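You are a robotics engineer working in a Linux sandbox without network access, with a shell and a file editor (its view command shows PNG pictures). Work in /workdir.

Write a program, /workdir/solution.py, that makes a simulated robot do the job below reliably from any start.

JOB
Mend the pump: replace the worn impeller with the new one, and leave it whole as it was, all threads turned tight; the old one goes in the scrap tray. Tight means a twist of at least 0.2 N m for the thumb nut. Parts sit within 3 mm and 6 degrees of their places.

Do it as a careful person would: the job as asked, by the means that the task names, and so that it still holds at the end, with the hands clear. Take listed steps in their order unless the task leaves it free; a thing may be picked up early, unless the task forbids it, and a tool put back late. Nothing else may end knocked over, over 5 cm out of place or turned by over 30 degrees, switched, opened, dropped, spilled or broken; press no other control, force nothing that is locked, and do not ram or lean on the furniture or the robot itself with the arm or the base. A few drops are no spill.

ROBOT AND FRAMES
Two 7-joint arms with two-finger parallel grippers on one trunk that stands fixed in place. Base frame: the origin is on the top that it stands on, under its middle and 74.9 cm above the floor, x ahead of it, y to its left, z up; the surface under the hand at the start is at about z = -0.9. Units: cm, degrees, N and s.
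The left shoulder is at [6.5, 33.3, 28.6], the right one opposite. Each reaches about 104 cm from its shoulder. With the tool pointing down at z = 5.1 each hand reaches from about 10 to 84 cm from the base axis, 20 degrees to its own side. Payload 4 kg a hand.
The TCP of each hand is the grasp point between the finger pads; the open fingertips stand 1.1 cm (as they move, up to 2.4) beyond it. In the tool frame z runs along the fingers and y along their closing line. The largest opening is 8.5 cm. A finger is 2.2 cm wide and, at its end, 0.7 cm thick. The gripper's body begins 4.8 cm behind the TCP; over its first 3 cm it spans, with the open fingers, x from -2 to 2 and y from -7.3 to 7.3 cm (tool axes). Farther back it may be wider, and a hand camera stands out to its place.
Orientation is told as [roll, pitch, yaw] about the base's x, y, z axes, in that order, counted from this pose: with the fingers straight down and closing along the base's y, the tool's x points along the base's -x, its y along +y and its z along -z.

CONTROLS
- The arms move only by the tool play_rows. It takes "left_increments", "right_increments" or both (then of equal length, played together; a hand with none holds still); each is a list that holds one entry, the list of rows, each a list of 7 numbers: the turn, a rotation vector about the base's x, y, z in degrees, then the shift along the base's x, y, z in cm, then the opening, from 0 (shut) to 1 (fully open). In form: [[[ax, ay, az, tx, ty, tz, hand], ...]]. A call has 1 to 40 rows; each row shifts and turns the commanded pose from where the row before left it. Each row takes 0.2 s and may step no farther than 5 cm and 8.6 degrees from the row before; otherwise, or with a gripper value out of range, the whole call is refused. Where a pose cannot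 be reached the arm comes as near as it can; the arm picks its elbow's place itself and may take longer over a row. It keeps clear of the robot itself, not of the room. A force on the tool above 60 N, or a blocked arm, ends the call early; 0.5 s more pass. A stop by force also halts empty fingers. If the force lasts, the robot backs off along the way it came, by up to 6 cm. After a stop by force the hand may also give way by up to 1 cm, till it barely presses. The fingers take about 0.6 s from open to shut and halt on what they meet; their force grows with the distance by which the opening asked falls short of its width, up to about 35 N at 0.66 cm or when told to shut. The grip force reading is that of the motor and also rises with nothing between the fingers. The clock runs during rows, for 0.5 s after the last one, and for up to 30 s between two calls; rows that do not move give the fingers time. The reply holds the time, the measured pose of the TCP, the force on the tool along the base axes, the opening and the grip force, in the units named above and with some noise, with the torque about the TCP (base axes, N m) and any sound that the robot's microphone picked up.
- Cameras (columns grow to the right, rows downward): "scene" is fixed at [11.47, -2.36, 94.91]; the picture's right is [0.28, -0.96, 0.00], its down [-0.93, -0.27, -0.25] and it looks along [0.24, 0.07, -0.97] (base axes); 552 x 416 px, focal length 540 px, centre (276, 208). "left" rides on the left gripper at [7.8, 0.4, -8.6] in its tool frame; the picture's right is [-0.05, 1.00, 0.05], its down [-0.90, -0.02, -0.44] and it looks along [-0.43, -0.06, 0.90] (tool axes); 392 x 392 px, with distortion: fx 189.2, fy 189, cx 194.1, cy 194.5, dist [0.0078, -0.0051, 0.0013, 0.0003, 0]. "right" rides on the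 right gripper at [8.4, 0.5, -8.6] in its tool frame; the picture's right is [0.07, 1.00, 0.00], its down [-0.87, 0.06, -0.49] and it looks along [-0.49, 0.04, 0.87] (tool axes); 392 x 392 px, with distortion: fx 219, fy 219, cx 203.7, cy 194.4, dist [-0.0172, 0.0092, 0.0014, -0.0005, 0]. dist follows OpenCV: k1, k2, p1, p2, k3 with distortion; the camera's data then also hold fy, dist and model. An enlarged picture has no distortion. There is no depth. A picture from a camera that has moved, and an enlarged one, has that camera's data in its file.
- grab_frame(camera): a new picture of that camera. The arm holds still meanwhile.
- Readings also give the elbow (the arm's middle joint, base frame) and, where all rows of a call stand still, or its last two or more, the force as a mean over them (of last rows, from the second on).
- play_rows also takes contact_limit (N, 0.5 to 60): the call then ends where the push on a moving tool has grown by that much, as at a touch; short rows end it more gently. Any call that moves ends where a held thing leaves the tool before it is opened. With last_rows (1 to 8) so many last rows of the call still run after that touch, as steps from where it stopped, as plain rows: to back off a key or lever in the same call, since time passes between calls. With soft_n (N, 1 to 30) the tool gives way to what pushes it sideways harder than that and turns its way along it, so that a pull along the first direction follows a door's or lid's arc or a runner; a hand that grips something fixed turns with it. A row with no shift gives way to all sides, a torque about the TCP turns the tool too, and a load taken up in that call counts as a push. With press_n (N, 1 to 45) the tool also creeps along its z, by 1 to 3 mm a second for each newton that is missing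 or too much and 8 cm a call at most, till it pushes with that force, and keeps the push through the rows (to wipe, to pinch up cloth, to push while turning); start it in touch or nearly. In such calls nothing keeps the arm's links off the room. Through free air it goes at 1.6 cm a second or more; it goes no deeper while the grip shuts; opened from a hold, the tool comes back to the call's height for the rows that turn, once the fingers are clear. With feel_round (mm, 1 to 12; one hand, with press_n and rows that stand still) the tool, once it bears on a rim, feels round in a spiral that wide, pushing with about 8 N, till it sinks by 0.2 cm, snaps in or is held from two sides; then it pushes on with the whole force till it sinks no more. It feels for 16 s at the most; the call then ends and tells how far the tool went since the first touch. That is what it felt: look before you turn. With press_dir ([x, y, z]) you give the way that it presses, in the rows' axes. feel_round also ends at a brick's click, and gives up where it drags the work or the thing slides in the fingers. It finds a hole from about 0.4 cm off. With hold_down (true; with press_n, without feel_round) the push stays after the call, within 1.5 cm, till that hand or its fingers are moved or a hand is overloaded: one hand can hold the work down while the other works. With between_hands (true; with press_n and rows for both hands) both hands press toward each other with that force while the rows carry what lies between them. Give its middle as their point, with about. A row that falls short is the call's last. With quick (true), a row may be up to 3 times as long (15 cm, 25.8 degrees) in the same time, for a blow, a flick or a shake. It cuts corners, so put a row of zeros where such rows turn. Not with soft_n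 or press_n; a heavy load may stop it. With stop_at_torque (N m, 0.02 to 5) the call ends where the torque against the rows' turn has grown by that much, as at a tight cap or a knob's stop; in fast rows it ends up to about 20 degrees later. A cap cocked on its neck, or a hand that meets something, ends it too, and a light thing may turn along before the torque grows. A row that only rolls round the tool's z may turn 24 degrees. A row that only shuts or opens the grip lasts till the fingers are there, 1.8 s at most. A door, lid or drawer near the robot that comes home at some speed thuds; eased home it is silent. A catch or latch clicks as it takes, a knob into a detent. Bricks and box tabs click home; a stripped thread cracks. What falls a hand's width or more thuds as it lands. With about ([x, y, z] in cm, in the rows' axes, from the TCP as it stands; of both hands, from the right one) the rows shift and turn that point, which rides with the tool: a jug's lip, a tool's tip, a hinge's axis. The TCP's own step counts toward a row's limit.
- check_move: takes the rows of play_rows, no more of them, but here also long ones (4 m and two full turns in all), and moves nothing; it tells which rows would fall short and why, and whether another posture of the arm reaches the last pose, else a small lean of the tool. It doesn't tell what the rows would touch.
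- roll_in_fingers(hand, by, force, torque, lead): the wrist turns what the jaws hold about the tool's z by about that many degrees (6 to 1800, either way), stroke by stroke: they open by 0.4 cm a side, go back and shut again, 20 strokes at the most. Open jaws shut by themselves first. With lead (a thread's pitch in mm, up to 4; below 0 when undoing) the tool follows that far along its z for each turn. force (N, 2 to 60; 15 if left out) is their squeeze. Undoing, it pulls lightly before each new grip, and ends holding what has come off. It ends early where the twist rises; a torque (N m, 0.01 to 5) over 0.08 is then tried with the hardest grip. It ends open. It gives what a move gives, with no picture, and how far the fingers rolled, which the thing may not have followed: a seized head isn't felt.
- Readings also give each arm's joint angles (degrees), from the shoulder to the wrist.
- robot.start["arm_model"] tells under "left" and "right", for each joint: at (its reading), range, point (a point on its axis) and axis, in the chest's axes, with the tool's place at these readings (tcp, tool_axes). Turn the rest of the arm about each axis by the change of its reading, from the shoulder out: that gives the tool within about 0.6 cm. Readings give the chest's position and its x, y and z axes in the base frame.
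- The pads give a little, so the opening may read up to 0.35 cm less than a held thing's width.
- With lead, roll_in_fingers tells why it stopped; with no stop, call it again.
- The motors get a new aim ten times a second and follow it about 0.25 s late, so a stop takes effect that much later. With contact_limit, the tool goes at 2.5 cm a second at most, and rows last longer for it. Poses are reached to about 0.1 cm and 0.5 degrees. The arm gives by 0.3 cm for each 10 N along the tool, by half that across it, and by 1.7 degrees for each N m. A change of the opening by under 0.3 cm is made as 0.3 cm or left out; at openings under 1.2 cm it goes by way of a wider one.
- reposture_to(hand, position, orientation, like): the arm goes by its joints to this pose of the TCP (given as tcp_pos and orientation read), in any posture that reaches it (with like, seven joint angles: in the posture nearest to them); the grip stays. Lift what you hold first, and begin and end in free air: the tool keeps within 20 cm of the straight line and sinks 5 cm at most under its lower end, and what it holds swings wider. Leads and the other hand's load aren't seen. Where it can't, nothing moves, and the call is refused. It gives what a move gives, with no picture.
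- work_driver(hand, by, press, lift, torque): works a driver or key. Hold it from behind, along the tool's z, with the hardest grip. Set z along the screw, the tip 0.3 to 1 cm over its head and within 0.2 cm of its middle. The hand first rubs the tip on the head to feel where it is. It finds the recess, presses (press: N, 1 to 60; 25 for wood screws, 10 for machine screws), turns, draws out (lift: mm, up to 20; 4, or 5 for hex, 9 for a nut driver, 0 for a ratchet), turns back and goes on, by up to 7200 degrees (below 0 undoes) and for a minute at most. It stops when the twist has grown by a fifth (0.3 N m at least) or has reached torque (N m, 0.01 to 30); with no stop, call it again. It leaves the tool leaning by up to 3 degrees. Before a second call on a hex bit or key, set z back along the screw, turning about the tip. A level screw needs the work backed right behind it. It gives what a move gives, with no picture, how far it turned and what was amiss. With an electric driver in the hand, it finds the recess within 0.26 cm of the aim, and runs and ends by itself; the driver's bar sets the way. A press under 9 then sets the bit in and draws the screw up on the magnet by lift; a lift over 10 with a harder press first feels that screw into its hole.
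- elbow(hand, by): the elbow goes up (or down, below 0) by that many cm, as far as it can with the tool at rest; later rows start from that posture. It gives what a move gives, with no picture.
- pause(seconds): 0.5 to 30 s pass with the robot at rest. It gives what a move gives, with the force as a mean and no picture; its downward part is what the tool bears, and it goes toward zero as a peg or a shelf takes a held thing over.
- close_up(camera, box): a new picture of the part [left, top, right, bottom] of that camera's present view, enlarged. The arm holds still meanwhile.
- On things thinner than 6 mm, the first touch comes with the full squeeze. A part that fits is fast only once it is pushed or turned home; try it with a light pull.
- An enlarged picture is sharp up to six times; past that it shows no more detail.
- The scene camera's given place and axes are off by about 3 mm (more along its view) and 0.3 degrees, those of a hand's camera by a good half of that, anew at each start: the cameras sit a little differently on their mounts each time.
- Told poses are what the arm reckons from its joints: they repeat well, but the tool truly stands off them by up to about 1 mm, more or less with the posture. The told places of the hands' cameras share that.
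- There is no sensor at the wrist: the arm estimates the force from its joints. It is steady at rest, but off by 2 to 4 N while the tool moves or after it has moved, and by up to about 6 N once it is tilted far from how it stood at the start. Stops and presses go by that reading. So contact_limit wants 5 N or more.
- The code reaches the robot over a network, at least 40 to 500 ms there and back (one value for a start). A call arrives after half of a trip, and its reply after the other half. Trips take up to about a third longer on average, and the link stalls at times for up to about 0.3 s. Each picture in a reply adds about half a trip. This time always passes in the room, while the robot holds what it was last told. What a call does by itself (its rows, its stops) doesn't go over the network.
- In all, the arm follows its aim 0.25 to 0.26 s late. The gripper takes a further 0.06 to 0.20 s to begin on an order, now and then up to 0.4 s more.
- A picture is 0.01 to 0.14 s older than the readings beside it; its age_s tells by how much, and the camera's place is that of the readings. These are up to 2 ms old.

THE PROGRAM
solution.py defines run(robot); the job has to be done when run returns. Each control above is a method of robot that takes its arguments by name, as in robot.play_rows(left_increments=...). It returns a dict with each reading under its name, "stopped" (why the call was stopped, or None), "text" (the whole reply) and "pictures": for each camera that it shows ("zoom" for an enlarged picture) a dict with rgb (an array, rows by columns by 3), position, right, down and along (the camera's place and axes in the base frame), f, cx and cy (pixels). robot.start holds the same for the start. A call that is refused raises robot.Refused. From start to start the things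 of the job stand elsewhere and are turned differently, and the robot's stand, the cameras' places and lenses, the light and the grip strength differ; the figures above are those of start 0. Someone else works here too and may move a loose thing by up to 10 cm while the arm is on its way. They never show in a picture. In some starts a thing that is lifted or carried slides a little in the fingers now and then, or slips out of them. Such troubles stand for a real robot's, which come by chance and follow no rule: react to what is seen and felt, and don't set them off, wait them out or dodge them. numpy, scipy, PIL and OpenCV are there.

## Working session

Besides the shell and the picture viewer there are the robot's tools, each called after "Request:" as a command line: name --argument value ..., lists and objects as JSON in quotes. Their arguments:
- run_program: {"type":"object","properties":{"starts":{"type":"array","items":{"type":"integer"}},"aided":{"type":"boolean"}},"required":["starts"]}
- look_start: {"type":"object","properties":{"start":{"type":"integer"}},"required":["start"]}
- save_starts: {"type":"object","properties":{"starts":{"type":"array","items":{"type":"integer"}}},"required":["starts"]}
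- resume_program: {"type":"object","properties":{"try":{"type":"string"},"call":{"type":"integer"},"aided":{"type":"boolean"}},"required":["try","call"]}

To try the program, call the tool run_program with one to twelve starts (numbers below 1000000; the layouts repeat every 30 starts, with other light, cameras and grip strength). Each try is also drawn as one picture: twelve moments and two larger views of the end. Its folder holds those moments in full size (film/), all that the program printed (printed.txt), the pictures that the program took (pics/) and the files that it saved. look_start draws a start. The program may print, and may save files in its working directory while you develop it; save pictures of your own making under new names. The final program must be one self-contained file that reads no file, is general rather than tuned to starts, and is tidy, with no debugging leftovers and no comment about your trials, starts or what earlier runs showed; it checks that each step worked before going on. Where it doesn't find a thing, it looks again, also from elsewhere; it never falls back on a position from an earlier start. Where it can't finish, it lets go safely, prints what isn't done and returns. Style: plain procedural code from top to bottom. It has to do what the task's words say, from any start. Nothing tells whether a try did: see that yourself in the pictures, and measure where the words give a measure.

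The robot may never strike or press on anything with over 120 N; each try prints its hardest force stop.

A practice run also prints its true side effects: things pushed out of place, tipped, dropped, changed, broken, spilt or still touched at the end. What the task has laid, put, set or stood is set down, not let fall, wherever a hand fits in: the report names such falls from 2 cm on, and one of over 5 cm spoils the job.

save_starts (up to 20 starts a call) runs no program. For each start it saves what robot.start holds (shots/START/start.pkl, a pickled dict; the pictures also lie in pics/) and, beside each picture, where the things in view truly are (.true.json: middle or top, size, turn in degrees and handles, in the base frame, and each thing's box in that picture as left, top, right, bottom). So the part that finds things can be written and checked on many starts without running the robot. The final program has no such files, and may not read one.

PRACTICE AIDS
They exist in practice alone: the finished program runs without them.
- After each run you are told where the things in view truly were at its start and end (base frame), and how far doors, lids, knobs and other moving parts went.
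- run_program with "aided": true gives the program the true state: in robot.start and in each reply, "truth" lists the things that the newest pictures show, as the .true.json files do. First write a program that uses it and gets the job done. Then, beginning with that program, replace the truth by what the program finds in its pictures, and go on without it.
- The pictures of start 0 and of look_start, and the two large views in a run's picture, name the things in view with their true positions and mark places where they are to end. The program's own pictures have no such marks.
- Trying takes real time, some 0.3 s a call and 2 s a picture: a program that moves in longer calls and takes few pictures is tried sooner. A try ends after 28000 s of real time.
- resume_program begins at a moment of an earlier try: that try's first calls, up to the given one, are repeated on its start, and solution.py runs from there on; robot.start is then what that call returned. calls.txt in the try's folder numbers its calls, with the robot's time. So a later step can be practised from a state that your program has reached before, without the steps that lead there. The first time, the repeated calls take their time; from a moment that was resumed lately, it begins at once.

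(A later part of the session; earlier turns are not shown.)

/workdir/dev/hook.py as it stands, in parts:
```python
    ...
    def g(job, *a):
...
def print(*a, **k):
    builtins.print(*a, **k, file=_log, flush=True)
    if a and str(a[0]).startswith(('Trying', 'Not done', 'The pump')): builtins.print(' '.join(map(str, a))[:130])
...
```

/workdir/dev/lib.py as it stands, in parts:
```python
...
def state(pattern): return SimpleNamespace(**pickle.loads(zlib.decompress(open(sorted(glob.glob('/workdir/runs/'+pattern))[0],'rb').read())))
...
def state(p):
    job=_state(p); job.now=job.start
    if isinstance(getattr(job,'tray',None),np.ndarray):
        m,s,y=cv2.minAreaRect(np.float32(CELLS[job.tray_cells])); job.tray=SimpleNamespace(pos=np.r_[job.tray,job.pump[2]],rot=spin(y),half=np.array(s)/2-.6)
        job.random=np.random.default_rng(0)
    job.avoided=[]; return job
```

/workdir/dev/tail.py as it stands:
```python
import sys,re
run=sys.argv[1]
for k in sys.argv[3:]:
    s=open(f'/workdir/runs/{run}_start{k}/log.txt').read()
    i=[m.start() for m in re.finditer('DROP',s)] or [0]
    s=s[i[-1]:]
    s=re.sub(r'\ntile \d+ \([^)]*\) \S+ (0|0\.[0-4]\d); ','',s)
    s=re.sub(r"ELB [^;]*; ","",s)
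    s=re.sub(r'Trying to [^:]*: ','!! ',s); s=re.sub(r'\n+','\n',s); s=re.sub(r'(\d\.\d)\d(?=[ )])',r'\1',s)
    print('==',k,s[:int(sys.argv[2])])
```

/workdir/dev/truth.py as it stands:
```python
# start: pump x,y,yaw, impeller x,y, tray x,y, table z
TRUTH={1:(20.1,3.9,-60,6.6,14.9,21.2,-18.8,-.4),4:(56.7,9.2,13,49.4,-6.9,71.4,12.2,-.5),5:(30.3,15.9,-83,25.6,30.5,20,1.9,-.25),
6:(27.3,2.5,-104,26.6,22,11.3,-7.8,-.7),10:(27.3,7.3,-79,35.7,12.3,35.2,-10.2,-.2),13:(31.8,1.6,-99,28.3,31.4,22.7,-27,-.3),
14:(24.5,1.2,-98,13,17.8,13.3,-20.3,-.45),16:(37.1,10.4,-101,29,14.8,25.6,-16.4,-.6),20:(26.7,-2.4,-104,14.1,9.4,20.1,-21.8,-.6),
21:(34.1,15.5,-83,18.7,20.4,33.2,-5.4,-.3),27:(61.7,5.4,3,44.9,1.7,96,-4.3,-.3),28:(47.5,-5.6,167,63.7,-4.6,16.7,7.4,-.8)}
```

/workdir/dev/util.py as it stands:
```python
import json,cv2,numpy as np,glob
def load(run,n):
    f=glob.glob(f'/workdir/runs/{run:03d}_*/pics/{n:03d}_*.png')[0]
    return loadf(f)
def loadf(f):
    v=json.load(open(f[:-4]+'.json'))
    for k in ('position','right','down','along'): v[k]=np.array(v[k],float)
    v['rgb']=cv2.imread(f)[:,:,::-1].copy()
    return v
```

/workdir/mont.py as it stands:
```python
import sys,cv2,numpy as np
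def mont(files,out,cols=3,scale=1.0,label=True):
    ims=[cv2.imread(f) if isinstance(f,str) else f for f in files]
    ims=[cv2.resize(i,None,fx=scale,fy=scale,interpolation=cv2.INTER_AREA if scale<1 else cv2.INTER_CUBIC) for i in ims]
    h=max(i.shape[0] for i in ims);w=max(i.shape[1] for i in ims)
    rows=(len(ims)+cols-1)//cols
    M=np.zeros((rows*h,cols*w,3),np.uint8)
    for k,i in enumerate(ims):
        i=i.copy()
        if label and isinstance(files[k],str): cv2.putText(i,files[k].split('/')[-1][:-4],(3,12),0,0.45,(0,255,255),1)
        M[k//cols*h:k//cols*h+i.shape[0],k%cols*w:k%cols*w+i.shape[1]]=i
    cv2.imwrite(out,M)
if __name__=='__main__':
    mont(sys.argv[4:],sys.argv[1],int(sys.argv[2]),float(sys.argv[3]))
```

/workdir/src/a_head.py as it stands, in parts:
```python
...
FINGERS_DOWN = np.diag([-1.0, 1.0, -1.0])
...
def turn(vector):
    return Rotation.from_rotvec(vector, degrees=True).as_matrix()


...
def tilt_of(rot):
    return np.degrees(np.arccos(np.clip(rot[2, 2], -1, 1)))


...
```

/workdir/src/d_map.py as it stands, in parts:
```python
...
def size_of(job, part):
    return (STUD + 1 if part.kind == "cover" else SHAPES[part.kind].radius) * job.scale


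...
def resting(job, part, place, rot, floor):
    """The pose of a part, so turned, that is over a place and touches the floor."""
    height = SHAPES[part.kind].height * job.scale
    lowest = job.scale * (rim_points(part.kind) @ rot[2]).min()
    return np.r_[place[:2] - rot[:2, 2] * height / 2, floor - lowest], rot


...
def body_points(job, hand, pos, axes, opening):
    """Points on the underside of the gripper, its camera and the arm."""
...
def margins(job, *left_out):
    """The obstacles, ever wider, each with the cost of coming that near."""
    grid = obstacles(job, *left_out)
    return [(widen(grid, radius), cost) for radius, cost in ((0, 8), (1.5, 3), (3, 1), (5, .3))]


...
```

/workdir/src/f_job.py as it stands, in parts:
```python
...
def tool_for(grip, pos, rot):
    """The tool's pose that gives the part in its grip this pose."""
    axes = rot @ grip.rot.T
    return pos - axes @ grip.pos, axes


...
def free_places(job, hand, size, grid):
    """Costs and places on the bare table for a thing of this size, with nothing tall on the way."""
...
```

```bash
cd /workdir; cat src/d_map.py
```

```text
# ---------------------------------------------------------- map of the table

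def level(height):
    return np.dstack([CELLS, np.full(CELLS.shape[:2], height)])


def distances(point):
    return np.linalg.norm(CELLS - point[:2], axis=2)


def read_map(grid, points):
    cell = np.clip(np.int32(np.round(points[..., :2] - CELLS[0, 0])), 0, np.array(grid.shape) - 1)
    return grid[cell[..., 0], cell[..., 1]]


def widen(grid, radius):
    across = np.arange(-int(radius), int(radius) + 1)
    return cv2.dilate(np.float32(grid), np.uint8(np.hypot(*np.meshgrid(across, across)) <= radius))


def unhidden(view):
    """The pixels that the dark gripper doesn't cover."""
    light = tint(view)[2]
    if "tool" not in view:
        return light >= 0
    dark = light < 0.45 * np.median(light)
    dark[:len(dark) // 2] = False
    labels = ndimage.label(dark)[0]
    return ~ndimage.binary_dilation(dark & np.isin(labels, labels[-1]), iterations=4)


def colour_share(views, colour, height):
    """For each cell, the share of the views that see this colour at that height over it."""
    shares = 0
    for view in views:
        shown = unhidden(view)
        masks = np.dstack([shown & ndimage.binary_fill_holes(colour_mask(view, colour)), shown])
        shares += sample(cv2.blur(np.float32(masks), (3, 3)), view, level(height))
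    return shares[..., 0] / (shares[..., 1] + 1)


def spots(share, radius, count):
    """The strongest patches of about this radius, as (strength, place)."""
    strength = (ndimage.gaussian_filter(share, 0.45 * radius)
                - ndimage.gaussian_filter(share, 1.4 * radius))
    found = []
    peaks = np.argwhere((strength == ndimage.maximum_filter(strength, 5)) & (strength > 0.04))
    for x, y in sorted(peaks, key=lambda peak: -strength[tuple(peak)])[:count]:
        weights = np.maximum(strength - strength[x, y] / 2, 0) * (distances(CELLS[x, y]) < 2 * radius)
        found.append((strength[x, y], np.tensordot(weights, CELLS, 2) / weights.sum()))
    return found


def table_mask(view, known):
    """The pixels that have the colour which the known cells mostly have in this view."""
    red, green, light = tint(view)
    warm = (red + green > 0.12) & (light > 30) & unhidden(view)
    values = sample(np.dstack([red, green, warm]), view, level(0))[known]
    values = values[values[:, 2] > 0.99, :2]
    if len(values) < 100:
        return np.zeros_like(light)
    usual = np.median(values, axis=0)
    along = (red * usual[0] + green * usual[1]) / (usual @ usual)
    across = (green * usual[0] - red * usual[1]) / (usual @ usual)
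    mask = warm & (along > 0.55) & (along < 1.6) & (abs(across) < 0.25)
    return np.float32(ndimage.binary_dilation(ndimage.binary_erosion(mask, iterations=2)))


def map_table(job):
    """Find the bare table, and how high things may stand: a ray that ends on it passes none."""
    known = (CELLS[..., 0] > 5) & (CELLS[..., 0] < 50) & (abs(CELLS[..., 1]) < 35)
    masks = [table_mask(view, known) for view in job.views]
    heights = np.arange(0, TALLEST + 1)
    votes = np.array([sum(sample(mask, view, level(z)) for mask, view in zip(masks, job.views))
                      for z in heights])
    labels = ndimage.label(ndimage.binary_opening(votes[0] > 1.5, iterations=1))[0]
    job.bare = (labels > 0) & np.isin(labels, labels[known])
    hull = cv2.convexHull(np.int32(np.argwhere(job.bare)[:, ::-1]))
    top = cv2.fillConvexPoly(np.zeros(known.shape, np.uint8), hull, 1)
    job.inside = ndimage.distance_transform_edt(np.pad(top, 1))[1:-1, 1:-1]
    votes[-1] = 2
    job.heights = heights[(votes > 1.5).argmax(0)]


def find_pump(job):
    """The best fit of the closed pump to two red spots at the height of its nuts."""
    nuts = spots(colour_share(job.views, "red", 10.5) * (job.inside > 3), 1.3, 8)
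    fits = []
    for (_, one), (_, two) in combinations(nuts, 2):
        scale = np.linalg.norm(one - two) / (2 * STUD)
        pos = np.r_[(one + two) / 2, SHAPES["cover"].seat * scale - 0.5]
        if 0.85 < scale < 1.3 and read_map(job.heights, pos) > 8:
            rot = spin(heading(one - two))
            fits.append(fit(job.views, "closed pump", scale, pos, rot, (.4, .4, .6), (0, 0, 4), .03))
    pump = max(fits, key=lambda found: found.score, default=None)
    require(pump and pump.score > 0.08, "the pump isn't seen")
    outlets = pump.pos + pump.scale * np.array([[(1.7, 6, -1.7), (-1.7, -6, -1.7)]]) @ pump.rot.T
    light = np.array([sample(tint(view)[2], view, outlets)[0] for view in job.views])
    job.pump_rot = pump.rot @ spin(180 * light[light.min(1) > 0].sum(0).argmin())
    job.scale = pump.scale
    job.pump = pump.pos - SHAPES["cover"].seat * pump.scale * UP


def find_tray(job, views):
    """Note the middle, size and turn of the large red patch."""
    floor, rim = (colour_share(views, "red", job.pump[2] + height) for height in (0.8, 2.4))
    share = np.minimum(floor, rim) * (job.inside > 0)
    trays = spots(share, 6, 1)
    require(trays and trays[0][0] > 0.08, "the scrap tray isn't seen")
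    near = distances(trays[0][1]) < 11
    red = ndimage.binary_fill_holes(near & (share > 0.45 * share[near].max()))
    red = ndimage.binary_opening(red, iterations=2)
    require(red.sum() > 50, "the scrap tray isn't seen")
    middle, size, yaw = cv2.minAreaRect(np.float32(CELLS[red]))
    job.tray = SimpleNamespace(pos=np.r_[middle, job.pump[2]], rot=spin(yaw),
                               half=np.clip(np.array(size) / 2 + 0.2, 4.6, 7.2))


def beyond_tray(job, points):
    """How far points are outside the tray's walls; below zero within them."""
    local = (points[..., :2] - job.tray.pos[:2]) @ job.tray.rot[:2, :2]
    return (abs(local) - job.tray.half).max(-1)


def clearance(job, points):
    """How far points are from the pump with the parts in it, and from the tray's walls."""
    local = (points - job.pump) @ job.pump_rot / job.scale
    tubes = [(0, PUMP_TUBES)]
    for part in job.parts.values():
        if part.place == "pump":
            shape = SHAPES[part.kind]
            corners = shape.profile + [VANE_TIP] * (part.kind == "impeller")
            tubes.append((part.stud, np.array([[(-r, 0), (r, z)] for r, z in corners]) + (0, shape.seat)))
    gaps = [box_distance(np.stack([np.hypot(local[..., 0] - x, local[..., 1]), local[..., 2]], -1), each)
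            for x, each in tubes] + [box_distance(local, PUMP_BOXES)]
    wall = np.maximum(abs(beyond_tray(job, points)) - 0.35, points[..., 2] - job.pump[2] - TRAY_RIM)
    return np.minimum(job.scale * np.min(gaps, axis=0), wall)


def footprint(job, part):
    """The cells under a part."""
    shape = SHAPES[part.kind]
    cells = distances(middle_of(job, part)) < shape.radius * job.scale + 0.4
    if part.kind == "cover":
        x, y = np.moveaxis((CELLS - part.pos[:2]) @ part.rot[:2, :2] / job.scale, 2, 0)
        cells |= (abs(x) < 7.5) & (abs(y) < 1.3) & (distances(part.pos) < 9)
    return cells


def size_of(job, part):
    return (STUD + 1 if part.kind == "cover" else SHAPES[part.kind].radius) * job.scale


def middle_of(job, part):
    return part.pos + part.rot[:, 2] * SHAPES[part.kind].height * job.scale / 2


def resting(job, part, place, rot, floor):
    """The pose of a part, so turned, that is over a place and touches the floor."""
    height = SHAPES[part.kind].height * job.scale
    lowest = job.scale * (rim_points(part.kind) @ rot[2]).min()
    return np.r_[place[:2] - rot[:2, 2] * height / 2, floor - lowest], rot


def obstacles(job, *left_out):
    """The height of all that stands on the table; the job's things as they are now."""
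    grid = np.where(job.heights > 0, job.heights, -9.0)
    things = [("tray", beyond_tray(job, CELLS) < 0.7, TRAY_RIM),
              ("foot", distances([0, 0]) < 6.5, 13), ("column", distances([-2, 0]) < 3.5, HIGHEST)]
    things += [("column", distances(shoulder(job, hand)) < 6.3, TALLEST) for hand in SIDE]
    x, y = np.moveaxis((CELLS - job.pump[:2]) @ job.pump_rot[:2, :2] / job.scale, 2, 0)
    things += [("pump", cells, height * job.scale) for cells, height in (
        ((abs(x) < 5.7) & (abs(y) < 5.2), 0.5),                 # plate
        ((abs(x) < 4) & (y > -6.5) & (y < 0), 5.6),             # motor
        ((abs(x - 1.7) < 1.1) & (y > 0) & (y < 7.2), 8.1),      # outlet
        ((abs(x) < 7.7) & (abs(y) < 1.4), 10.7),                # ears and nuts
        (np.hypot(x, y) < 4, 10.6),                             # housing
        (np.hypot(x, y) < 2.8 * (job.parts["cover"].place == "pump"), PUMP_HEIGHT))]
    things += [(part.name, footprint(job, part), 2 * (middle_of(job, part)[2] - job.pump[2]))
               for part in job.parts.values() if part.place in ("table", "astray")]
    for name, cells, height in things:
        if name not in left_out:
            grid[cells] = np.maximum(grid[cells], job.pump[2] + height)
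    return grid


# ---------------------------------------------------------------- planning

def arm_joints(job, hand, pos, axes):
    """Shoulder, elbow and wrist, with the elbow up."""
    base, wrist = shoulder(job, hand), pos - WRIST_TO_TCP * axes[:, 2]
    span = np.linalg.norm(wrist - base)
    along = (wrist - base) / span
    upward = UP - along * along[2]
    ahead = np.clip((UPPER_ARM ** 2 - FOREARM ** 2 + span ** 2) / (2 * span), 0, UPPER_ARM)
    rise = np.sqrt(UPPER_ARM ** 2 - ahead ** 2) / np.linalg.norm(upward)
    return base, base + ahead * along + rise * upward, wrist


def body_points(job, hand, pos, axes, opening):
    """Points on the underside of the gripper, its camera and the arm."""
    half = opening / 2
    corners = [(x * across, y, z) for x in (1, -1) for across, y, z in (
        (1.1, half + .7, tip_length(opening)), (1.1, half + 1.35, 0), (1.5, half + 2.2, -2.5),
        (1.9, half + 3, -3.2), (2, min(half + 4.5, 7.3), -5.5), (2, 1.5, -4.8))]
    corners += [(6.5, 1.6, -8.5), (10, 1.6, -8.5), (-5.3, 2, -8.5), (8.4, 4.6, -14), (4, 4.6, -14)]
    corners += [(x, 3.3, z) for x in (3.3, -3.3) for z in (-18, -25)]
    corners = np.vstack([corners, np.multiply(corners, (1, -1, 1))])
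    base, elbow, wrist = arm_joints(job, hand, pos, axes)
    links = np.vstack([np.linspace((base + elbow) / 2, elbow, 5), np.linspace(elbow, wrist, 7)])
    across = np.cross(UP, wrist - base)
    across *= 4 / np.linalg.norm(across)
    return np.vstack([pos + corners @ axes.T] + [links + side * across - 5 * UP for side in (1, 0, -1)])


def finger_points(width, gap):
    """Points all over the fingers as they close from a gap to a width, and on the palm."""
    section = np.array([(1.1, gap / 2, -4.8), (1.1, gap / 2, 0), (1.1, width / 2 + .2, tip_length(width)),
                        (1.1, gap / 2 + .7, tip_length(gap)), (1.1, gap / 2 + 1.35, 0),
                        (1.5, gap / 2 + 2.2, -2.5), (2, min(gap / 2 + 4.5, 7.3), -5.5), (2, 0, -4.8)])
    line = np.linspace(section[:-1], section[1:], 4, endpoint=False).reshape(-1, 3)
    return np.vstack([line * (x, y, 1) for x in (-1, 0, 1) for y in (-1, 1)])


def hull_points():
    """Points all over a thin shell round the gripper's body."""
    grid = np.mgrid[-6:11:1.2, -7.2:7.3:1.2, -24:-2:1.2].reshape(3, -1).T
    return grid[abs(box_distance(grid, GRIPPER_BOXES) - 0.25) < 0.6]


def clear_height(job, hand, pos, axes, grid):
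    """The height of the TCP at which the arm and its load pass over all below."""
    points = body_points(job, hand, pos, axes, job.now[hand + "_width"])
    points = np.vstack([points, pos + 2.4 * axes[:, 2]])
    if job.held and job.held.hand == hand:
        load = job.scale * rim_points(job.held.part.kind) @ job.held.rot.T + job.held.pos
        points = np.vstack([points, pos + load @ axes.T])
    return pos[2] + np.max(np.maximum(read_map(grid, points), 1.5) - points[:, 2]) + 2


def rim_points(kind):
    """Points all round a part, in its own frame."""
    lines = [arc(0, *corner, count=12) for corner in SHAPES[kind].profile]
    if kind == "cover":
        lines += [arc(x, 1, 0, count=6) for x in (STUD, -STUD)]
    return np.vstack(lines)[:, :3]


def margins(job, *left_out):
    """The obstacles, ever wider, each with the cost of coming that near."""
    grid = obstacles(job, *left_out)
    return [(widen(grid, radius), cost) for radius, cost in ((0, 8), (1.5, 3), (3, 1), (5, .3))]


def pose_cost(job, hand, pos, axes, opening, zones, swing=0):
    """How awkward a pose is, with the tool also rolled by swing to either side."""
    if swing:
        return max(pose_cost(job, hand, pos, axes @ spin(roll), opening, zones)
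                   for roll in np.linspace(-swing, swing, 5))
    base, elbow, wrist = arm_joints(job, hand, pos, axes)
    reach = np.linalg.norm(wrist - base)
    across, hinge = spin(heading(wrist - base))[:, 1], np.cross(wrist - elbow, axes[:, 2])
    hinge = np.copysign(1, hinge @ across + 0.3 * np.linalg.norm(hinge)) * hinge + 3 * across
    twist = abs(heading([-hinge @ axes[:, 1], hinge @ axes[:, 0]]))
    if (not NEAREST < reach < FARTHEST or twist > 158
            or np.linalg.norm((pos - base)[:2]) < (22 if pos[2] > 16 else 10)
            or (wrist - elbow) @ axes[:, 2] < -0.3 * FOREARM):
        return np.inf
    points = body_points(job, hand, pos, axes, opening)
    if points[:, 2].min() < job.pump[2] + 0.05:
        return np.inf
    cost = 0.5 * (twist / 130) ** 4 + 0.08 * max(0, 33 - reach, reach - 66)
    cost += 0.08 * max(0, -SIDE[hand] * pos[1] - 10)
    cost += 0.3 * max(0, 22 - np.linalg.norm((wrist - shoulder(job, OTHER[hand]))[:2]))
    cost += 0.5 * max(0, 13 - np.linalg.norm(np.linspace(elbow, wrist, 6)[:, :2], axis=1).min())
    cost += avoidance(job, hand, pos, axes)
    for grid, weight in zones:
        cost += weight * np.sqrt(np.clip(read_map(grid, points) + 0.5 - points[:, 2], 0, 1).sum())
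    return cost


def cheapest(options, complaint):
    """The rest of the option that begins with the lowest cost."""
    best = min(options, key=lambda option: option[0], default=[np.inf])
    require(np.isfinite(best[0]), complaint)
    return best[1:]


def make_room(job, hand, pos):
    """Move the other hand aside if it is near this arm's way; walls may line the table."""
    other, base = OTHER[hand], shoulder(job, OTHER[hand])
    start, here = tool(job, hand), tool(job, other)[0]
    way = [at[:2] for at, _ in poses_between(job, hand, start, (pos, start[1]))]
    busy = np.linspace(np.broadcast_to(shoulder(job, hand)[:2], (len(way), 2)), way, 8)
    places = [np.r_[(base + spin(angle * SIDE[other]) @ [radius, 0, 0])[:2], HIGHEST]
              for radius in (24, 32, 42) for angle in range(-20, 81, 10)]
    options = []
    for at in [here] + [at for at in places if read_map(job.inside, at) > 9]:
        arm = np.linspace(base[:2], at[:2], 6)[2:]
        gap = np.linalg.norm(busy.reshape(-1, 1, 2) - arm, axis=2).min()
        if at is here and gap > 27:
            return
        axes = spin(heading(at - base) + 180) @ FINGERS_DOWN
        cost = 0.05 * np.linalg.norm(at - here) + 0.4 * max(0, 16 - read_map(job.inside, at))
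        cost += avoidance(job, other, at, axes) - min(gap, 28 + (gap - 28) / 3, 31)
        options.append((cost, at, axes))
    for _, at, axes in sorted(options, key=lambda option: option[0]):
        if at is here or travel(job, other, at, axes):
            return


def go(job, hand, pos, axes):
    """Take a hand to a pose, with the other hand out of its way."""
    make_room(job, hand, pos)
    job.hand = hand
    if not travel(job, hand, pos, axes):
        make_room(job, OTHER[hand], tool(job, OTHER[hand])[0])
        raise RuntimeError(f"the {hand} arm finds no way")
```

```bash
cd /workdir; cat src/e_look.py; cat dev/build.sh
```

```text
# ---------------------------------------------------------------- looking

def survey(job):
    """Look round with all cameras, from other places each time, and find the job's things."""
    ahead = (33, 45, 25)[job.attempt % 3]
    for yaws in ((20,), (100, 180, 260)):
        for hand in sorted(SIDE, key=lambda side: SIDE[side] * tool(job, side)[0][1]):
            pos = np.array([ahead, 22 * SIDE[hand], HIGHEST])
            if job.attempt and read_map(job.inside, pos) < 11:
                pos[0] = 29
            for yaw in yaws:
                if travel(job, hand, pos, spin(yaw * SIDE[hand]) @ FINGERS_DOWN):
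                    job.views.append(wide_view(job, hand))
    job.views.append(wide_view(job, "scene"))
    map_table(job)
    find_pump(job)
    find_tray(job, job.views)
    blue = colour_share(job.views, "blue", 0.5) * (job.inside > 2)
    found = [at for strength, at in spots(blue, 2.6, 4)
             if strength > 0.2 and read_map(job.heights, at) < 14]
    require(found, "the new impeller isn't seen")
    new = job.parts["new impeller"]
    new.pos, new.place = np.r_[found[0], job.pump[2]], "table"
    for part in job.parts.values():
        if part.place == "pump":
            part.pos, part.rot = seat_of(job, part), job.pump_rot
    for at, radius, height in ((job.pump, 9.5 * job.scale, 27), (job.tray.pos, 10, 16), (new.pos, 4.5, 14)):
        job.heights[(distances(at) < radius) & (job.heights < height)] = 0
    overhangs = widen(job.heights * (job.heights > 20) * (job.inside > 0), 2)
    job.heights = np.maximum(job.heights, overhangs)
    for at, radius in [(job.pump, 7.5 * job.scale), ([0, 0], 10)] + [(shoulder(job, hand), 12) for hand in SIDE]:
        job.heights[distances(at) < radius] = 0
    job.heights[beyond_tray(job, CELLS) < 0.7] = 0
    job.mapped = True


def calibrate(job, hand):
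    """Measure the pump's place and size, and how this hand's camera truly sits."""
    top = job.pump + PUMP_HEIGHT * job.scale * UP
    outward = (top - shoulder(job, hand)) * (1, 1, 0)
    axes = spin(heading(outward) + 180) @ FINGERS_DOWN
    if np.isinf(pose_cost(job, hand, top + 4 * UP, axes, FULL_OPENING, [])):
        return
    job.opening[hand] = 6.0
    zones = margins(job, "pump")
    high = top + 16 * UP - outward * np.clip(1 - 48 / np.linalg.norm(outward), 0, 0.13)
    pump = SimpleNamespace(pos=top - SHAPES["cover"].height * job.scale * UP, rot=job.pump_rot)
    terms, eyes, yaws = [], [], []
    for pos, roll in ((high, 0), (top + 4 * UP, 100), (top + 4 * UP, -100), (top + 4 * UP, 0)):
        way, = cheapest([(pose_cost(job, hand, pos, axes @ spin(roll + more), 6, zones) + abs(more) / 40,
                          axes @ spin(roll + more)) for more in range(-40, 41, 20)], "no view of the pump")
        go(job, hand, pos, way)
        view = close_view(job, hand, pump.pos + UP, 9.5 * job.scale)
        guess = sweep([view], "closed pump", job.scale, [(pump.pos, pump.rot)], 1.5)[0]
        pump = fit([view], "closed pump", job.scale, *guess, (.25, .25, .6), (0, 0, 3))
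        pump = fit([view], "closed pump", job.scale, pump.pos, pump.rot, (.1, .1, .2), (0, 0, 1))
        require(pump.score > 0.35, "the pump isn't recognised from near")
        terms.append(np.c_[np.eye(3), -view["tool"][1][:, :2], view["position"] - pump.pos])
        eyes.append(view["position"])
        yaws.append(heading((job.pump_rot.T @ pump.rot)[:, 0]))
    found, misfit = np.linalg.lstsq(np.vstack(terms), np.concatenate(eyes), rcond=None)[:2]
    print("cal", hand, np.round(found, 3), np.round(misfit ** .5, 3), np.round(yaws, 1), round(pump.score, 2))  # DEBUG
    require(misfit[0] < 0.3 ** 2, "the views of the pump don't agree")
    scale = job.scale * found[5]
    top = found[:3] + SHAPES["cover"].height * scale * UP
    job.opening[hand] = 1.9 * scale
    tips = tip_length(job.opening[hand])
    move(job, hand, top + (tips + 1.1) * UP, way)
    require(touch(job, hand, -UP, 2.4, 1.1)[0], "the pump's spout isn't felt")
    error = top[2] - (tool(job, hand)[0][2] - tips)
    move(job, hand, top + 6 * UP, way)
    require(abs(error) < 0.9, "the pump's spout isn't felt where it is seen")
    job.mount_error[hand] = job.mount_error[hand] + np.r_[found[3:5], error]
    job.measured.append(hand)
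    share = 1 / len(job.measured)
    spout = job.pump + PUMP_HEIGHT * job.scale * UP if share < 1 else top - error * UP
    job.arm_error[hand] = spout - (top - error * UP)
    job.scale += share * (scale - job.scale)
    job.pump_rot = job.pump_rot @ spin(share * np.mean(yaws))
    job.pump = spout - PUMP_HEIGHT * job.scale * UP
    print("cal", np.round(job.mount_error[hand], 3), np.round(job.arm_error[hand], 2), np.round(job.pump, 3), round(scale, 4), round(heading(job.pump_rot[:, 0]), 1))  # DEBUG
    for part in job.parts.values():
        if part.place == "pump":
            part.pos, part.rot = seat_of(job, part), job.pump_rot
        else:
            part.pos[2] = job.pump[2]


def seat_of(job, part):
    """Where a part's foot belongs in the pump."""
    return job.pump + job.scale * job.pump_rot @ [part.stud, 0, SHAPES[part.kind].seat]


def look_at(job, hand, part):
    """Measure where a part stands, near its known place and at its known height."""
    view = close_view(job, hand, middle_of(job, part), size_of(job, part) + 2)
    yaws = {"impeller": range(-30, 30, 10), "cover": (-8, 0, 8)}.get(part.kind, (0,))
    turns = [(part.pos, part.rot @ spin(yaw)) for yaw in yaws]
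    span, least = (0.8, 0.22) if part.place == "astray" else (1.5, 0.35)
    guess = sweep([view], part.kind, job.scale, turns, span)[0]
    seen = fit([view], part.kind, job.scale, *guess, (.2, .2, 0), (0, 0, 4 * (len(yaws) > 1)))
    dbg("look", part.place, (seen.pos - part.pos)[:2], seen.score)  # DEBUG
    if seen.score < least:
        part.place = "lost"
        raise RuntimeError(f"the {part.name} isn't where it was")
    part.pos, part.rot = seen.pos, seen.rot


def held_view(job):
    """A picture of the held part, and its pose as far as that is known."""
    held = job.held
    tcp, axes = tool(job, held.hand)
    pos, rot = tcp + axes @ held.pos, axes @ held.rot
    return close_view(job, held.hand, pos + rot[:, 2], size_of(job, held.part) + 1.8), pos, rot


def learn_hold(job):
    """Note where a part has been gripped and how large it looks, so that a slide can be told later."""
    held, kind = job.held, job.held.part.kind
    view, pos, rot = held_view(job)
    axes = view["tool"][1]
    guess = sweep([view], kind, job.scale, [(pos + x * axes[:, 0], rot) for x in np.arange(-8, 9) / 7], 0)[0]
    seen = fit([view], kind, job.scale, *guess, (.12, .06, 0), (0, 0, 1), .02, axes)
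    dbg("learn", axes.T @ (seen.pos - pos), seen.scale / job.scale, seen.score)  # DEBUG
    if seen.score > 0.6:
        held.scale = seen.scale
        held.pos[0] += axes[:, 0] @ (seen.pos - pos)


def check_hold(job):
    """Measure how the held part sits in the fingers now."""
    held, kind = job.held, job.held.part.kind
    view, pos, rot = held_view(job)
    tcp, axes, _ = view["tool"]
    yaw = 2 * (kind in ("cover", "impeller"))
    same = fit([view], kind, held.scale, pos, rot, (.12, .06, 0), (0, 0, yaw), axes=axes)
    slides = [(pos + axes @ [x / 4, 0, z / 2.5], turn(12 * pitch * axes[:, 1]) @ rot)
              for x, z, pitch in product(range(-4, 5), range(-1, 5), range(-2, 3))]
    slid = max((fit([view], kind, held.scale, *guess, (.2, .06, .3), (1, 6, yaw), axes=axes)
                for guess in [(pos, rot)] + sweep([view], kind, held.scale, slides, 0)[:5]),
               key=lambda found: found.score)
    seen = slid if slid.score > same.score + 0.05 else same
    dbg("hold", axes.T @ (same.pos - pos), same.score, "|", axes.T @ (slid.pos - pos), tilt_of(rot.T @ slid.rot), slid.score, "SLID" * (seen is slid))  # DEBUG
    if seen.score > 0.3:
        held.pos, held.rot = axes.T @ (seen.pos - tcp), axes.T @ seen.rot


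def viewpoints(job, point):
    """Costs, hands and poses that give a clear view of a point, each with the way to its camera."""
    options, zones = [], [(grid, 3 * weight) for grid, weight in margins(job)]
    for hand, yaw, height, aside in product(SIDE, range(0, 360, 30), (15, 22, 32), (-0.1, 0.3, 0.75)):
        axes = spin(yaw) @ FINGERS_DOWN
        pos = point + height * (UP + aside * axes[:, 0])
        eye = pos + axes @ CAMERA
        if (pos[2] > HIGHEST or np.hypot(*pos[:2]) < 16
                or read_map(job.inside, np.array([pos, eye])).min() < 7):
            continue
        way = (eye - point) / np.linalg.norm(eye - point)
        ray = point + np.outer(np.arange(1.5, height + 8, 0.5), way)
        cost = pose_cost(job, hand, pos, axes, FULL_OPENING, zones) + height / 8
        cost += 4 * (clearance(job, ray).min() < 0.3)
        cost += min(6, 0.5 * (read_map(job.heights, ray) > ray[:, 2] + 1).sum())
        options.append((cost + 5 * (hand not in job.measured) + job.random.random(), hand, pos, axes, way))
    return [option for option in options if option[0] < 14]


def likely_poses(job, part, point, levels):
    """How a part may lie at a point of the table or, at so many heights, on the pump."""
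    shape = SHAPES[part.kind]
    steps = {tilt: 45 for tilt in (18, 40, 65, 90, 115, 140, 162)}
    steps.update({tilt: 12 if tilt % 180 else 360 for tilt in shape.rests})
    rots = [spin(yaw) @ turn([tilt, 0, 0]) for tilt, step in steps.items() for yaw in range(0, 360, step)]
    if point[2] < job.pump[2] + 6:
        return [resting(job, part, point, rot, floor_at(job, point)) for rot in rots]
    return [(point + 0.8 * rise * UP - rot[:, 2] * shape.height * job.scale / 2, rot)
            for rot in rots for rise in np.arange(levels) - levels // 2]


def floor_at(job, point):
    """The height of what a thing rests on there: the pump's plate, the tray or the table."""
    local = (point - job.pump) @ job.pump_rot / job.scale
    on_plate = box_distance(local[:2], PUMP_BOXES[:1, :, :2]) < 0
    return job.pump[2] + TRAY_FLOOR * (on_plate or beyond_tray(job, point) < 0)


def colour_shares(job, part, views, pos, rot):
    """How much of a part's colour the views show within its outline at a pose, and round it."""
    return np.mean([[sample(colour_mask(view, part.colour), view, pos + points[None]).mean()
                     for points in colour_points(view, part.kind, job.scale, pos, rot)]
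                    for view in views], axis=0)


def best_pose(job, part, views, point):
    """The best fit of a part, lying in any way, that has its middle near a point."""
    fits = []
    guesses = sweep(views, part.kind, job.scale, likely_poses(job, part, point, 3), 1.2, part.colour)
    length = SHAPES[part.kind].height * job.scale
    flipped = [(pos + length * rot[:, 2], rot @ turn([180, 0, 0])) for pos, rot in guesses[:2]]
    for pos, rot in guesses[:6] + flipped:
        seen = fit(views, part.kind, job.scale, pos, rot, (.3, .3, .4), (10, 10, 0), axes=rot)
        if part.kind in ("cover", "impeller"):
            turns = [(seen.pos, seen.rot @ spin(yaw)) for yaw in range(-90, 90, 4)]
            pos, rot = sweep(views, part.kind, job.scale, turns, 0)[0]
            seen = fit(views, part.kind, job.scale, pos, rot, (.1, .1, .1), (3, 3, 3), axes=rot)
        inside, outside = colour_shares(job, part, views, seen.pos, seen.rot)
        seen.edge, seen.inside, seen.outside = seen.score, inside, outside  # DEBUG
        seen.score = seen.score + 0.35 * max(0, 1 - 3 * outside / inside) if inside > 0.3 else 0
        seen.kind = part.kind
        fits.append(seen)
    return max(fits, key=lambda seen: seen.score)


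def suspects(job, part, views, point):
    """The middles of a few things about a point that may be the part, and aren't other parts."""
    taken = [middle_of(job, other) for other in job.parts.values() if other is not part
             and (other.place in ("table", "tray") or (other.place, other.kind) == ("pump", part.kind))]
    found = []
    guesses = likely_poses(job, part, point, 5)
    for pos, rot in sweep(views, part.kind, job.scale, guesses, 7.5, part.colour, 0.3)[:24]:
        middle = middle_of(job, SimpleNamespace(kind=part.kind, pos=pos, rot=rot))
        if (all(np.linalg.norm(middle - other) > 1.6 for other in taken + found)
                and colour_shares(job, part, views, pos, rot)[0] > 0.25):
            found.append(middle)
    return found[:3]


def views_of(job, point, radius, count):
    """Up to so many enlarged pictures of a place, from different sides."""
    views, options = [], viewpoints(job, point)
    for _ in range(count + 2):
        if len(views) == count or not options:
            break
        _, hand, pos, axes, way = min(options, key=lambda option: (
            option[0] + (option[1] != job.hand) + 0.3 * np.linalg.norm(option[3] - tool(job, option[1])[1])))
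        options = [(cost + 5 * max(0, 1 - np.linalg.norm(way - rest[-1]) / 0.7), *rest)
                   for cost, *rest in options]
        job.opening[hand] = FULL_OPENING
        make_room(job, hand, pos)
        if travel(job, hand, pos, axes):
            job.hand = hand
            views.append(close_view(job, hand, point, radius))
    return views


def search(job, part):
    """Look for a lost part, ever farther from where it last was."""
    tiles = [np.r_[part.pos[:2] + 12 * np.array(step), job.pump[2] + 1]
             for step in product(range(-6, 7), repeat=2)]
    tiles = [at for at in tiles if read_map(job.inside, at) > 2 and job.bare[distances(at) < 7].any()]
    tiles.append(job.pump + 9.3 * job.scale * UP)
    tiles.sort(key=lambda at: np.linalg.norm((at - part.pos)[:2]) - at[2] / 2)
    best, size, examined = SimpleNamespace(score=0), size_of(job, part), []
    for count, point in enumerate(tiles):
        views = views_of(job, point, size + 9, 2)
        fits = [best_pose(job, part, views, at) for at in views and suspects(job, part, views, point)]
        for seen in sorted(fits, key=lambda found: -found.score):
            at = middle_of(job, seen)
            new = all(np.linalg.norm(at - was) > 1 or seen.score > score + 0.1 for was, score in examined)
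            if new and seen.score > max(0.5, best.score - 0.15):
                dbg("\ntile", count, at, tilt_of(seen.rot), seen.score)  # DEBUG
                examined.append((at, seen.score))
                seen = best_pose(job, part, views_of(job, at, size + 3, 3) or views, at)
                dbg("near", middle_of(job, seen), tilt_of(seen.rot), seen.score)  # DEBUG
                best = max(best, seen, key=lambda found: found.score)
        if best.score > np.interp(count, (0, 8, 30, 45), (0.85, 0.73, 0.7, 0.6)):
            break
    require(best.score > 0.5, f"the {part.name} isn't found")
    period = {"cover": 180, "impeller": 60}.get(part.kind, 5)
    part.pos, part.rot = best.pos, min((best.rot @ spin(yaw) for yaw in range(0, 360, period)),
                                       key=lambda rot: np.linalg.norm(rot - part.rot))
    middle = middle_of(job, part)
    if tilt_of(part.rot) < 5:
        part.rot = spin(lean_and_yaw(part.rot)[1])
    at_rest = resting(job, part, middle, part.rot, floor_at(job, middle))[0]
    at_rest[2] += RING_UNDER * job.scale * (job.parts["ring"].place == part.name)
    if abs(at_rest[2] - part.pos[2]) < (0.8 if part.kind in SMALL else 0.45):
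        part.pos = at_rest
    part.place = place_of(job, part, part.pos is at_rest)
    dbg("found", part.place, part.pos)  # DEBUG
    if part.place != "astray":
        part.rot = job.pump_rot if part.place == "pump" else spin(lean_and_yaw(part.rot)[1])


def place_of(job, part, at_rest):
    """Whether a part that has been found is in the pump, stands free on the table or lies astray."""
    off_seat = (part.pos - seat_of(job, part)) / job.scale
    if tilt_of(part.rot) > 9:
        return "astray"
    if np.hypot(*off_seat[:2]) < 0.35 and -0.5 < off_seat[2] < SHAPES[part.kind].entry:
        return "pump"
    room = min(np.linalg.norm(part.pos - job.pump) - 10 * job.scale, beyond_tray(job, part.pos) - 2)
    return "table" if at_rest and room > size_of(job, part) else "astray"


# usage: build.sh [state file]  -> dev build (with hook); prints the call to resume from
cd /workdir; cat src/[a-f]_*.py dev/hook.py > solution.py
if [ -n "$1" ]; then echo "RESUME = '$(base64 -w0 $1)'" >> solution.py
python3 - $1 <<'P'
import sys,os
t=int(os.path.basename(sys.argv[1]).split('_')[1])/10
L=[l.split() for l in open(os.path.dirname(sys.argv[1])+'/calls.txt') if l[0].isdigit()]
print('resume at',[l for l in L if float(l[1])<=t+.25][-1])
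P
fi
python3 -c "import solution"
```

```bash
cd /workdir; cat dev/lib.py; cat dev/hook.py; ls runs/035_start184 runs/035_start197 runs/035_start208 | head -120
```

```text
import sys,glob,time,json,pickle
sys.path[:0]=['/workdir','/workdir/dev']
from util import *
from mont import mont
for f in sorted(glob.glob('/workdir/src/[a-f]_*.py')): exec(compile(open(f).read(),f,'exec'))
np.set_printoptions(precision=2,suppress=True,linewidth=160)
def overlay(view,kind,r,size=400,text=''):
    im=view['rgb'][:,:,::-1].copy(); k=size/im.shape[0]
    im=cv2.resize(im,None,fx=k,fy=k)
    p,_=seen_edges(view,kind,r.scale,r.pos,r.rot)
    for u,v in zip(*project(view,r.pos+p)): cv2.circle(im,(int((u+.5)*k*8),int((v+.5)*k*8)),8,(0,255,0),-1,cv2.LINE_AA,3)
    cv2.putText(im,f'{text} {r.score:.2f}',(3,14),0,.5,(0,255,255),1)
    return im
from truth import TRUTH
def survey_views(k,run=17):
    vs=[]
    for f in sorted(glob.glob(f'/workdir/runs/{run:03d}_start{k}/pics/*.png')):
        if 'zoom' in f: continue
        v=loadf(f)
        if 'scene' not in f: v['tool']=(v['position']+500*UP,np.eye(3),8.5)
        vs.append(v)
    return vs[:12]
def map_pic(g,top=31,k=3):
    im=cv2.applyColorMap(np.uint8(np.clip(g/top,0,1)*255),cv2.COLORMAP_TURBO)[::-1,::-1]
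    return cv2.resize(im,None,fx=k,fy=k,interpolation=0)
import zlib,os
def state(pattern): return SimpleNamespace(**pickle.loads(zlib.decompress(open(sorted(glob.glob('/workdir/runs/'+pattern))[0],'rb').read())))
def zooms(run,t0,t1):
    """zoom views of a run between two robot times, corrected and with tool"""
    d='/workdir/runs/'+run
    ts=[float(l.split()[1]) for l in open(d+'/calls.txt') if 'close_up' in l]
    return [f for f,t in zip(sorted(glob.glob(d+'/pics/*_zoom.png'),key=lambda f:int(os.path.basename(f).split('_')[0])),ts) if t0+.3<t<=t1+.3]
def dbg(*a): pass
def zoom_meta(run):
    d='/workdir/runs/'+run; out=[]; f=open(d+'/zooms.bin','rb')
    for p in sorted(glob.glob(d+'/pics/*_zoom.png'),key=lambda f:int(os.path.basename(f).split('_')[0])):
        try: m=SimpleNamespace(**pickle.load(f))
        except EOFError: break
        m.file=p; m.view['rgb']=cv2.imread(p)[:,:,::-1].copy(); out.append(m)
    return out
_state=state
def state(p):
    job=_state(p); job.now=job.start
    if isinstance(getattr(job,'tray',None),np.ndarray):
        m,s,y=cv2.minAreaRect(np.float32(CELLS[job.tray_cells])); job.tray=SimpleNamespace(pos=np.r_[job.tray,job.pump[2]],rot=spin(y),half=np.array(s)/2-.6)
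        job.random=np.random.default_rng(0)
    job.avoided=[]; return job


import pickle, zlib, base64
RESUME = None
def _wrap(f):
    def g(job, *a):
        tag = f.__name__ + ''.join('_' + (x if isinstance(x, str) else x.name).replace(' ', '') for x in a)
        if getattr(job, 'skip_to', None):
            if job.skip_to != tag: return
            job.skip_to = None
        d = {k: v for k, v in vars(job).items() if k not in ('robot', 'views', 'now', 'start', 'first_views')}
        d['start'] = {k: v for k, v in job.start.items() if k != 'pictures'}
        d['first_views'] = {c: {**{k: x for k, x in v.items() if k not in ('edges', 'tint')}, 'rgb': v['rgb'] * 0} for c, v in job.first_views.items()}
        d['skip_to'] = tag
        open(f"state_{int(job.now['t']*10):05d}_{tag}.bin", 'wb').write(zlib.compress(pickle.dumps(d)))
        return f(job, *a)
    return g
survey, calibrate, take_off, put_on, check_scrap = map(_wrap, (survey, calibrate, take_off, put_on, check_scrap))
_begin = begin
def begin(robot):
    if RESUME is None: return _begin(robot)
    return SimpleNamespace(**pickle.loads(zlib.decompress(base64.b64decode(RESUME))), robot=robot, now=robot.pause(seconds=0.5), views=[])
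import builtins
_log = open('log.txt', 'w')
def print(*a, **k):
    builtins.print(*a, **k, file=_log, flush=True)
    if a and str(a[0]).startswith(('Trying', 'Not done', 'The pump')): builtins.print(' '.join(map(str, a))[:130])
def dbg(*a):
    f = lambda x: '%.2f' % x if isinstance(x, (float, np.floating)) else '(' + ' '.join('%.2f' % y for y in np.ravel(x)) + ')' if isinstance(x, (np.ndarray, list)) else str(x)
    print(*map(f, a), end='; ')
_close_view = close_view
_meta = open('zooms.bin', 'wb')
def close_view(job, camera, point, radius):
    import sys
    v = _close_view(job, camera, point, radius)
    fr = sys._getframe(1); who = fr.f_code.co_name + '/' + fr.f_back.f_code.co_name
    part = job.held.part if job.held else fr.f_locals.get('part')
    pickle.dump(dict(view={k: x for k, x in v.items() if k != 'rgb'}, who=who, part=part, held=job.held, scale=job.scale, t=job.now['t'], point=point), _meta); _meta.flush()
    return v
DROP = 0
_follow = follow
_dropped = set()
def follow(job, hand, poses, goal=None):
    import sys
    held = job.held
    if DROP and held and held.hand == hand and sys._getframe(2).f_code.co_name == 'travel' and len(poses) > 6:
        key = (held.part.name, job.parts['worn impeller'].place == 'tray')
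        rng = np.random.default_rng(int(job.now['t'] * 10))
        if key not in _dropped and (poses[-1][0] is goal[0] or rng.random() < .4):
            _dropped.add(key)
            if rng.random() < (DROP if not isinstance(DROP, dict) else DROP.get(held.part.kind, 0)):
                length = np.cumsum([0] + [np.linalg.norm(a[0] - b[0]) for a, b in zip(poses, poses[1:])])
                at = rng.uniform(.05, .95) * length[-1]
                k = int(np.searchsorted(length, at)); w = (at - length[k - 1]) / (length[k] - length[k - 1])
                _follow(job, hand, poses[:k] + [(poses[k - 1][0] * (1 - w) + poses[k][0] * w, poses[k - 1][1])])
                print('\nDROP', held.part.name, np.round(tool(job, hand)[0]), int(job.now['t']))
                d = rng.normal(size=3) * (.8, .8, 0); r = rng.normal(size=3) * 2.5
                job.opening[hand] = min(8.5, held.width + 2.5)
                rows = [row(job, hand, d.clip(-1.5, 1.5) * s, r.clip(-4, 4) * s) for s in (.5, 1, .5, 0, -1, -1)]
                job.opening[hand] = 0
                play(job, hand, rows + [row(job, hand)] * 3)
    return _follow(job, hand, poses, goal)
_follow2 = follow
def follow(job, hand, poses, goal=None):
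    try: return _follow2(job, hand, poses, goal)
    except RuntimeError as e:
        if 'short' in str(e) or 'stopped' in str(e):
            tcp, axes = tool(job, hand)
            k = int(np.argmin([np.linalg.norm(p - tcp) + 10 * np.linalg.norm(a - axes) for p, a in poses]))
            txt = ' '.join(l for l in job.now['text'].split('\n') if not l.startswith(('left_', 'right_', 't:', 'chest')))
            p, a = poses[min(k + 2, len(poses) - 1)]
            r = row(job, hand, p - tcp, Rotation.from_matrix(a @ axes.T).as_rotvec(degrees=True))
            try: why = job.robot.check_move(**{hand + '_increments': [[r]]})['text']
            except Exception as x: why = str(x)
            f = lambda p, a: f"{np.round(p)} lean{np.round(lean_and_yaw(a @ FINGERS_DOWN)[0][:2])} yaw{lean_and_yaw(a @ FINGERS_DOWN)[1]:.0f}"
            print(f"\nSHORT {hand} t{job.now['t']:.0f} {k}/{len(poses)} at {f(tcp, axes)} goal {f(*poses[-1])} q{np.round(job.now[hand + '_joint angles'])} other{np.round(tool(job, OTHER[hand])[0])} | {txt[:300]} | {why[:400]}".replace('. ', ' '))
        raise

_raise = raise_elbow
def raise_elbow(job, hand, slack):
    tcp, axes = tool(job, hand); base = shoulder(job, hand)
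    across = spin(heading(tcp - WRIST_TO_TCP * axes[:, 2] - base))[:, 1]
    a = (job.now[hand + "_elbow"] - base) @ across
    _raise(job, hand, slack)
    b = (job.now[hand + "_elbow"] - base) @ across
    if abs(a) > 14 or abs(b) > max(slack, 9): dbg(f"ELB {hand[0]} {a * SIDE[hand]:.0f}>{b * SIDE[hand]:.0f}")
_order = order
def order(job, control, **k):
    r = _order(job, control, **k)
    for l in r['text'].split('\n'):
        if 'leant' in l: print('\nTrying LEANT', int(r['t']), l[:70], np.round(r[job.hand + '_tcp_pos'])); builtins.print('LEANT', int(r['t']), l[:70])
    return r
runs/035_start184:
calls.txt
film
film.png
log.txt
pics
printed.txt
solution.py
state_00000_survey.bin
state_00269_calibrate_left.bin
state_00621_calibrate_right.bin
state_00960_take_off_firstnut.bin
state_02709_take_off_secondnut.bin
state_04670_take_off_cover.bin
state_05022_take_off_cover.bin
state_05388_take_off_ring.bin
state_05734_take_off_ring.bin
state_06402_take_off_cap.bin
state_06704_take_off_cap.bin
state_06903_take_off_wornimpeller.bin
state_07337_put_on_newimpeller.bin
state_07831_put_on_newimpeller.bin
state_08667_put_on_newimpeller.bin
state_09091_put_on_newimpeller.bin
state_09707_put_on_cap.bin
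state_09953_put_on_cap.bin
state_11645_put_on_cap.bin
state_12232_put_on_cap.bin
state_12266_put_on_cap.bin
state_12297_put_on_cap.bin
state_12327_put_on_cap.bin
state_12358_put_on_cap.bin
state_12391_put_on_cap.bin
state_12422_put_on_cap.bin
zooms.bin

runs/035_start197:
calls.txt
film
film.png
log.txt
pics
printed.txt
solution.py
state_00000_survey.bin
state_00294_calibrate_left.bin
state_00689_calibrate_right.bin
state_01044_take_off_firstnut.bin
state_02784_take_off_secondnut.bin
state_04253_take_off_secondnut.bin
state_04633_take_off_cover.bin
state_05130_take_off_ring.bin
state_05488_take_off_cap.bin
state_05777_take_off_cap.bin
state_06274_take_off_cap.bin
state_06676_take_off_cap.bin
state_06716_take_off_cap.bin
state_06735_take_off_cap.bin
state_06754_take_off_cap.bin
state_06772_take_off_cap.bin
state_06791_take_off_cap.bin
state_06810_take_off_cap.bin
zooms.bin

runs/035_start208:
calls.txt
film
film.png
log.txt
pics
printed.txt
solution.py
state_00000_survey.bin
state_00277_calibrate_left.bin
state_00691_calibrate_right.bin
state_01045_take_off_firstnut.bin
state_02618_take_off_secondnut.bin
state_04521_take_off_secondnut.bin
state_04930_take_off_secondnut.bin
state_06506_take_off_cover.bin
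state_06961_take_off_ring.bin
state_07322_take_off_cap.bin
state_07659_take_off_wornimpeller.bin
state_08058_take_off_wornimpeller.bin
state_09099_put_on_newimpeller.bin
state_09389_put_on_newimpeller.bin
state_10288_put_on_newimpeller.bin
state_10667_put_on_cap.bin
state_10924_put_on_cap.bin
state_12575_put_on_cap.bin
state_12629_put_on_cap.bin
state_12673_put_on_cap.bin
state_12726_put_on_cap.bin
state_12780_put_on_cap.bin
state_12836_put_on_cap.bin
state_12890_put_on_cap.bin
state_12945_put_on_cap.bin
zooms.bin
```

```bash
cd /workdir; cat > /tmp/t1.py <<'E'
exec(open('dev/lib.py').read())
for p in ('035_start184/state_12266*','035_start197/state_06716*','035_start208/state_12629*'):
    job=state(p); g=job.held
    print(p,g.hand,g.firm,g.pos,g.width,g.gap,'\n',g.rot, tilt_of(g.rot@FINGERS_DOWN))
    zones=margins(job)
    print(len(free_places(job,g.hand,size_of(job,g.part),zones[0][0])))
    for tilt in (0,15,90):
      for sign in (tilt,-tilt):
        rot=turn(sign*g.rot[1]); axes=rot@g.rot.T
        pos=resting(job,g.part,np.array([40,0]),rot,job.pump[2])[0]
        tcp,ax=tool_for(g,pos,rot)
        print(sign,tilt_of(axes@FINGERS_DOWN), body_points(job,g.hand,tcp,ax,g.gap)[:,2].min()-job.pump[2])
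E
python3 /tmp/t1.py; python3 dev/tail.py 035 6000 184 | head -c 5000
```

```text
035_start184/state_12266* right True [-0.41  0.    1.72] 1.9143702008111696 2.6143702008111696 
 [[ 0.    0.79  0.62]
 [-1.    0.    0.  ]
 [-0.   -0.62  0.79]] 141.99999999999997
16
0 141.99999999999997 -30.525192124892172
0 141.99999999999997 -30.525192124892172
15 156.99999999999994 -34.71235802708459
-15 126.99999999999999 -24.1171991969874
90 128.00000000000003 -24.5384220301787
-90 52.00000000000001 -0.004735239777463374
035_start197/state_06716* right True [-0.32  0.    1.76] 1.8485493562889335 2.5485493562889334 
 [[ 0.56 -0.56  0.62]
 [ 0.71  0.71  0.  ]
 [-0.44  0.44  0.79]] 141.99999999999997
16
0 141.99999999999997 -30.614777142223243
0 141.99999999999997 -30.614777142223243
15 156.99999999999994 -34.787560294562354
-15 126.99999999999999 -24.215215537247175
90 128.00000000000003 -24.494645443311253
-90 52.0 -0.051572436250549636
035_start208/state_12629* left True [-0.04  0.    2.47] 1.77244716045929 2.47244716045929 
 [[ 0.22  0.81 -0.54]
 [-0.97  0.26 -0.  ]
 [ 0.14  0.53  0.84]] 147.03025676230715
16
0 147.03025676230715 -33.10264290319307
0 147.03025676230715 -33.10264290319307
15 132.0303018490165 -27.20961708955376
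-15 162.03014821024482 -36.61915625211474
90 57.03041099568523 -1.567329809724153
-90 122.96958900431463 -22.286545165340243
== 184 DROP cap [56.  8. 16.] 986
!! the part slipped out of the fingers.
tile 0 (49.3 14.6 10.1) 53.4 0.81; near (50.8 13.5 9.4) 90.7 0; 
tile 7 (44.5 18.9 0.3) 178.1 1.49; near (44.5 18.9 0.3) 178.7 1.25; found astray (44.5 18.9 1.1); 
cap > table right (32.4) 128.0 t 1122; look astray (0.0 0.0) 0.77; learn (0.0 0.0 -0.0) 1.0 0.84; !! the part slipped out of the fingers.
tile 0 (40.7 -0.6 0.4) 174.5 1.27; near (40.8 -0.6 0.3) 178.6 1.21; found astray (40.8 -0.5 1.1); 
cap > table right (27.1) 142.0 t 1189; look astray (0.0 0.0) 0.72; learn (0.1 0.0 0.0) 0.9 0.62; !! there is no room for the cap.
!! there is no room for the cap.
!! there is no room for the cap.
!! there is no room for the cap.
!! there is no room for the cap.
!! there is no room for the cap.
!! there is no room for the cap.
!! there is no room for the cap.
Not done: fit the cap; fit the ring; fit the cover; fit the second nut; fit the first nut; see the worn impeller in the tray.
!! there is no room for the cap.
```

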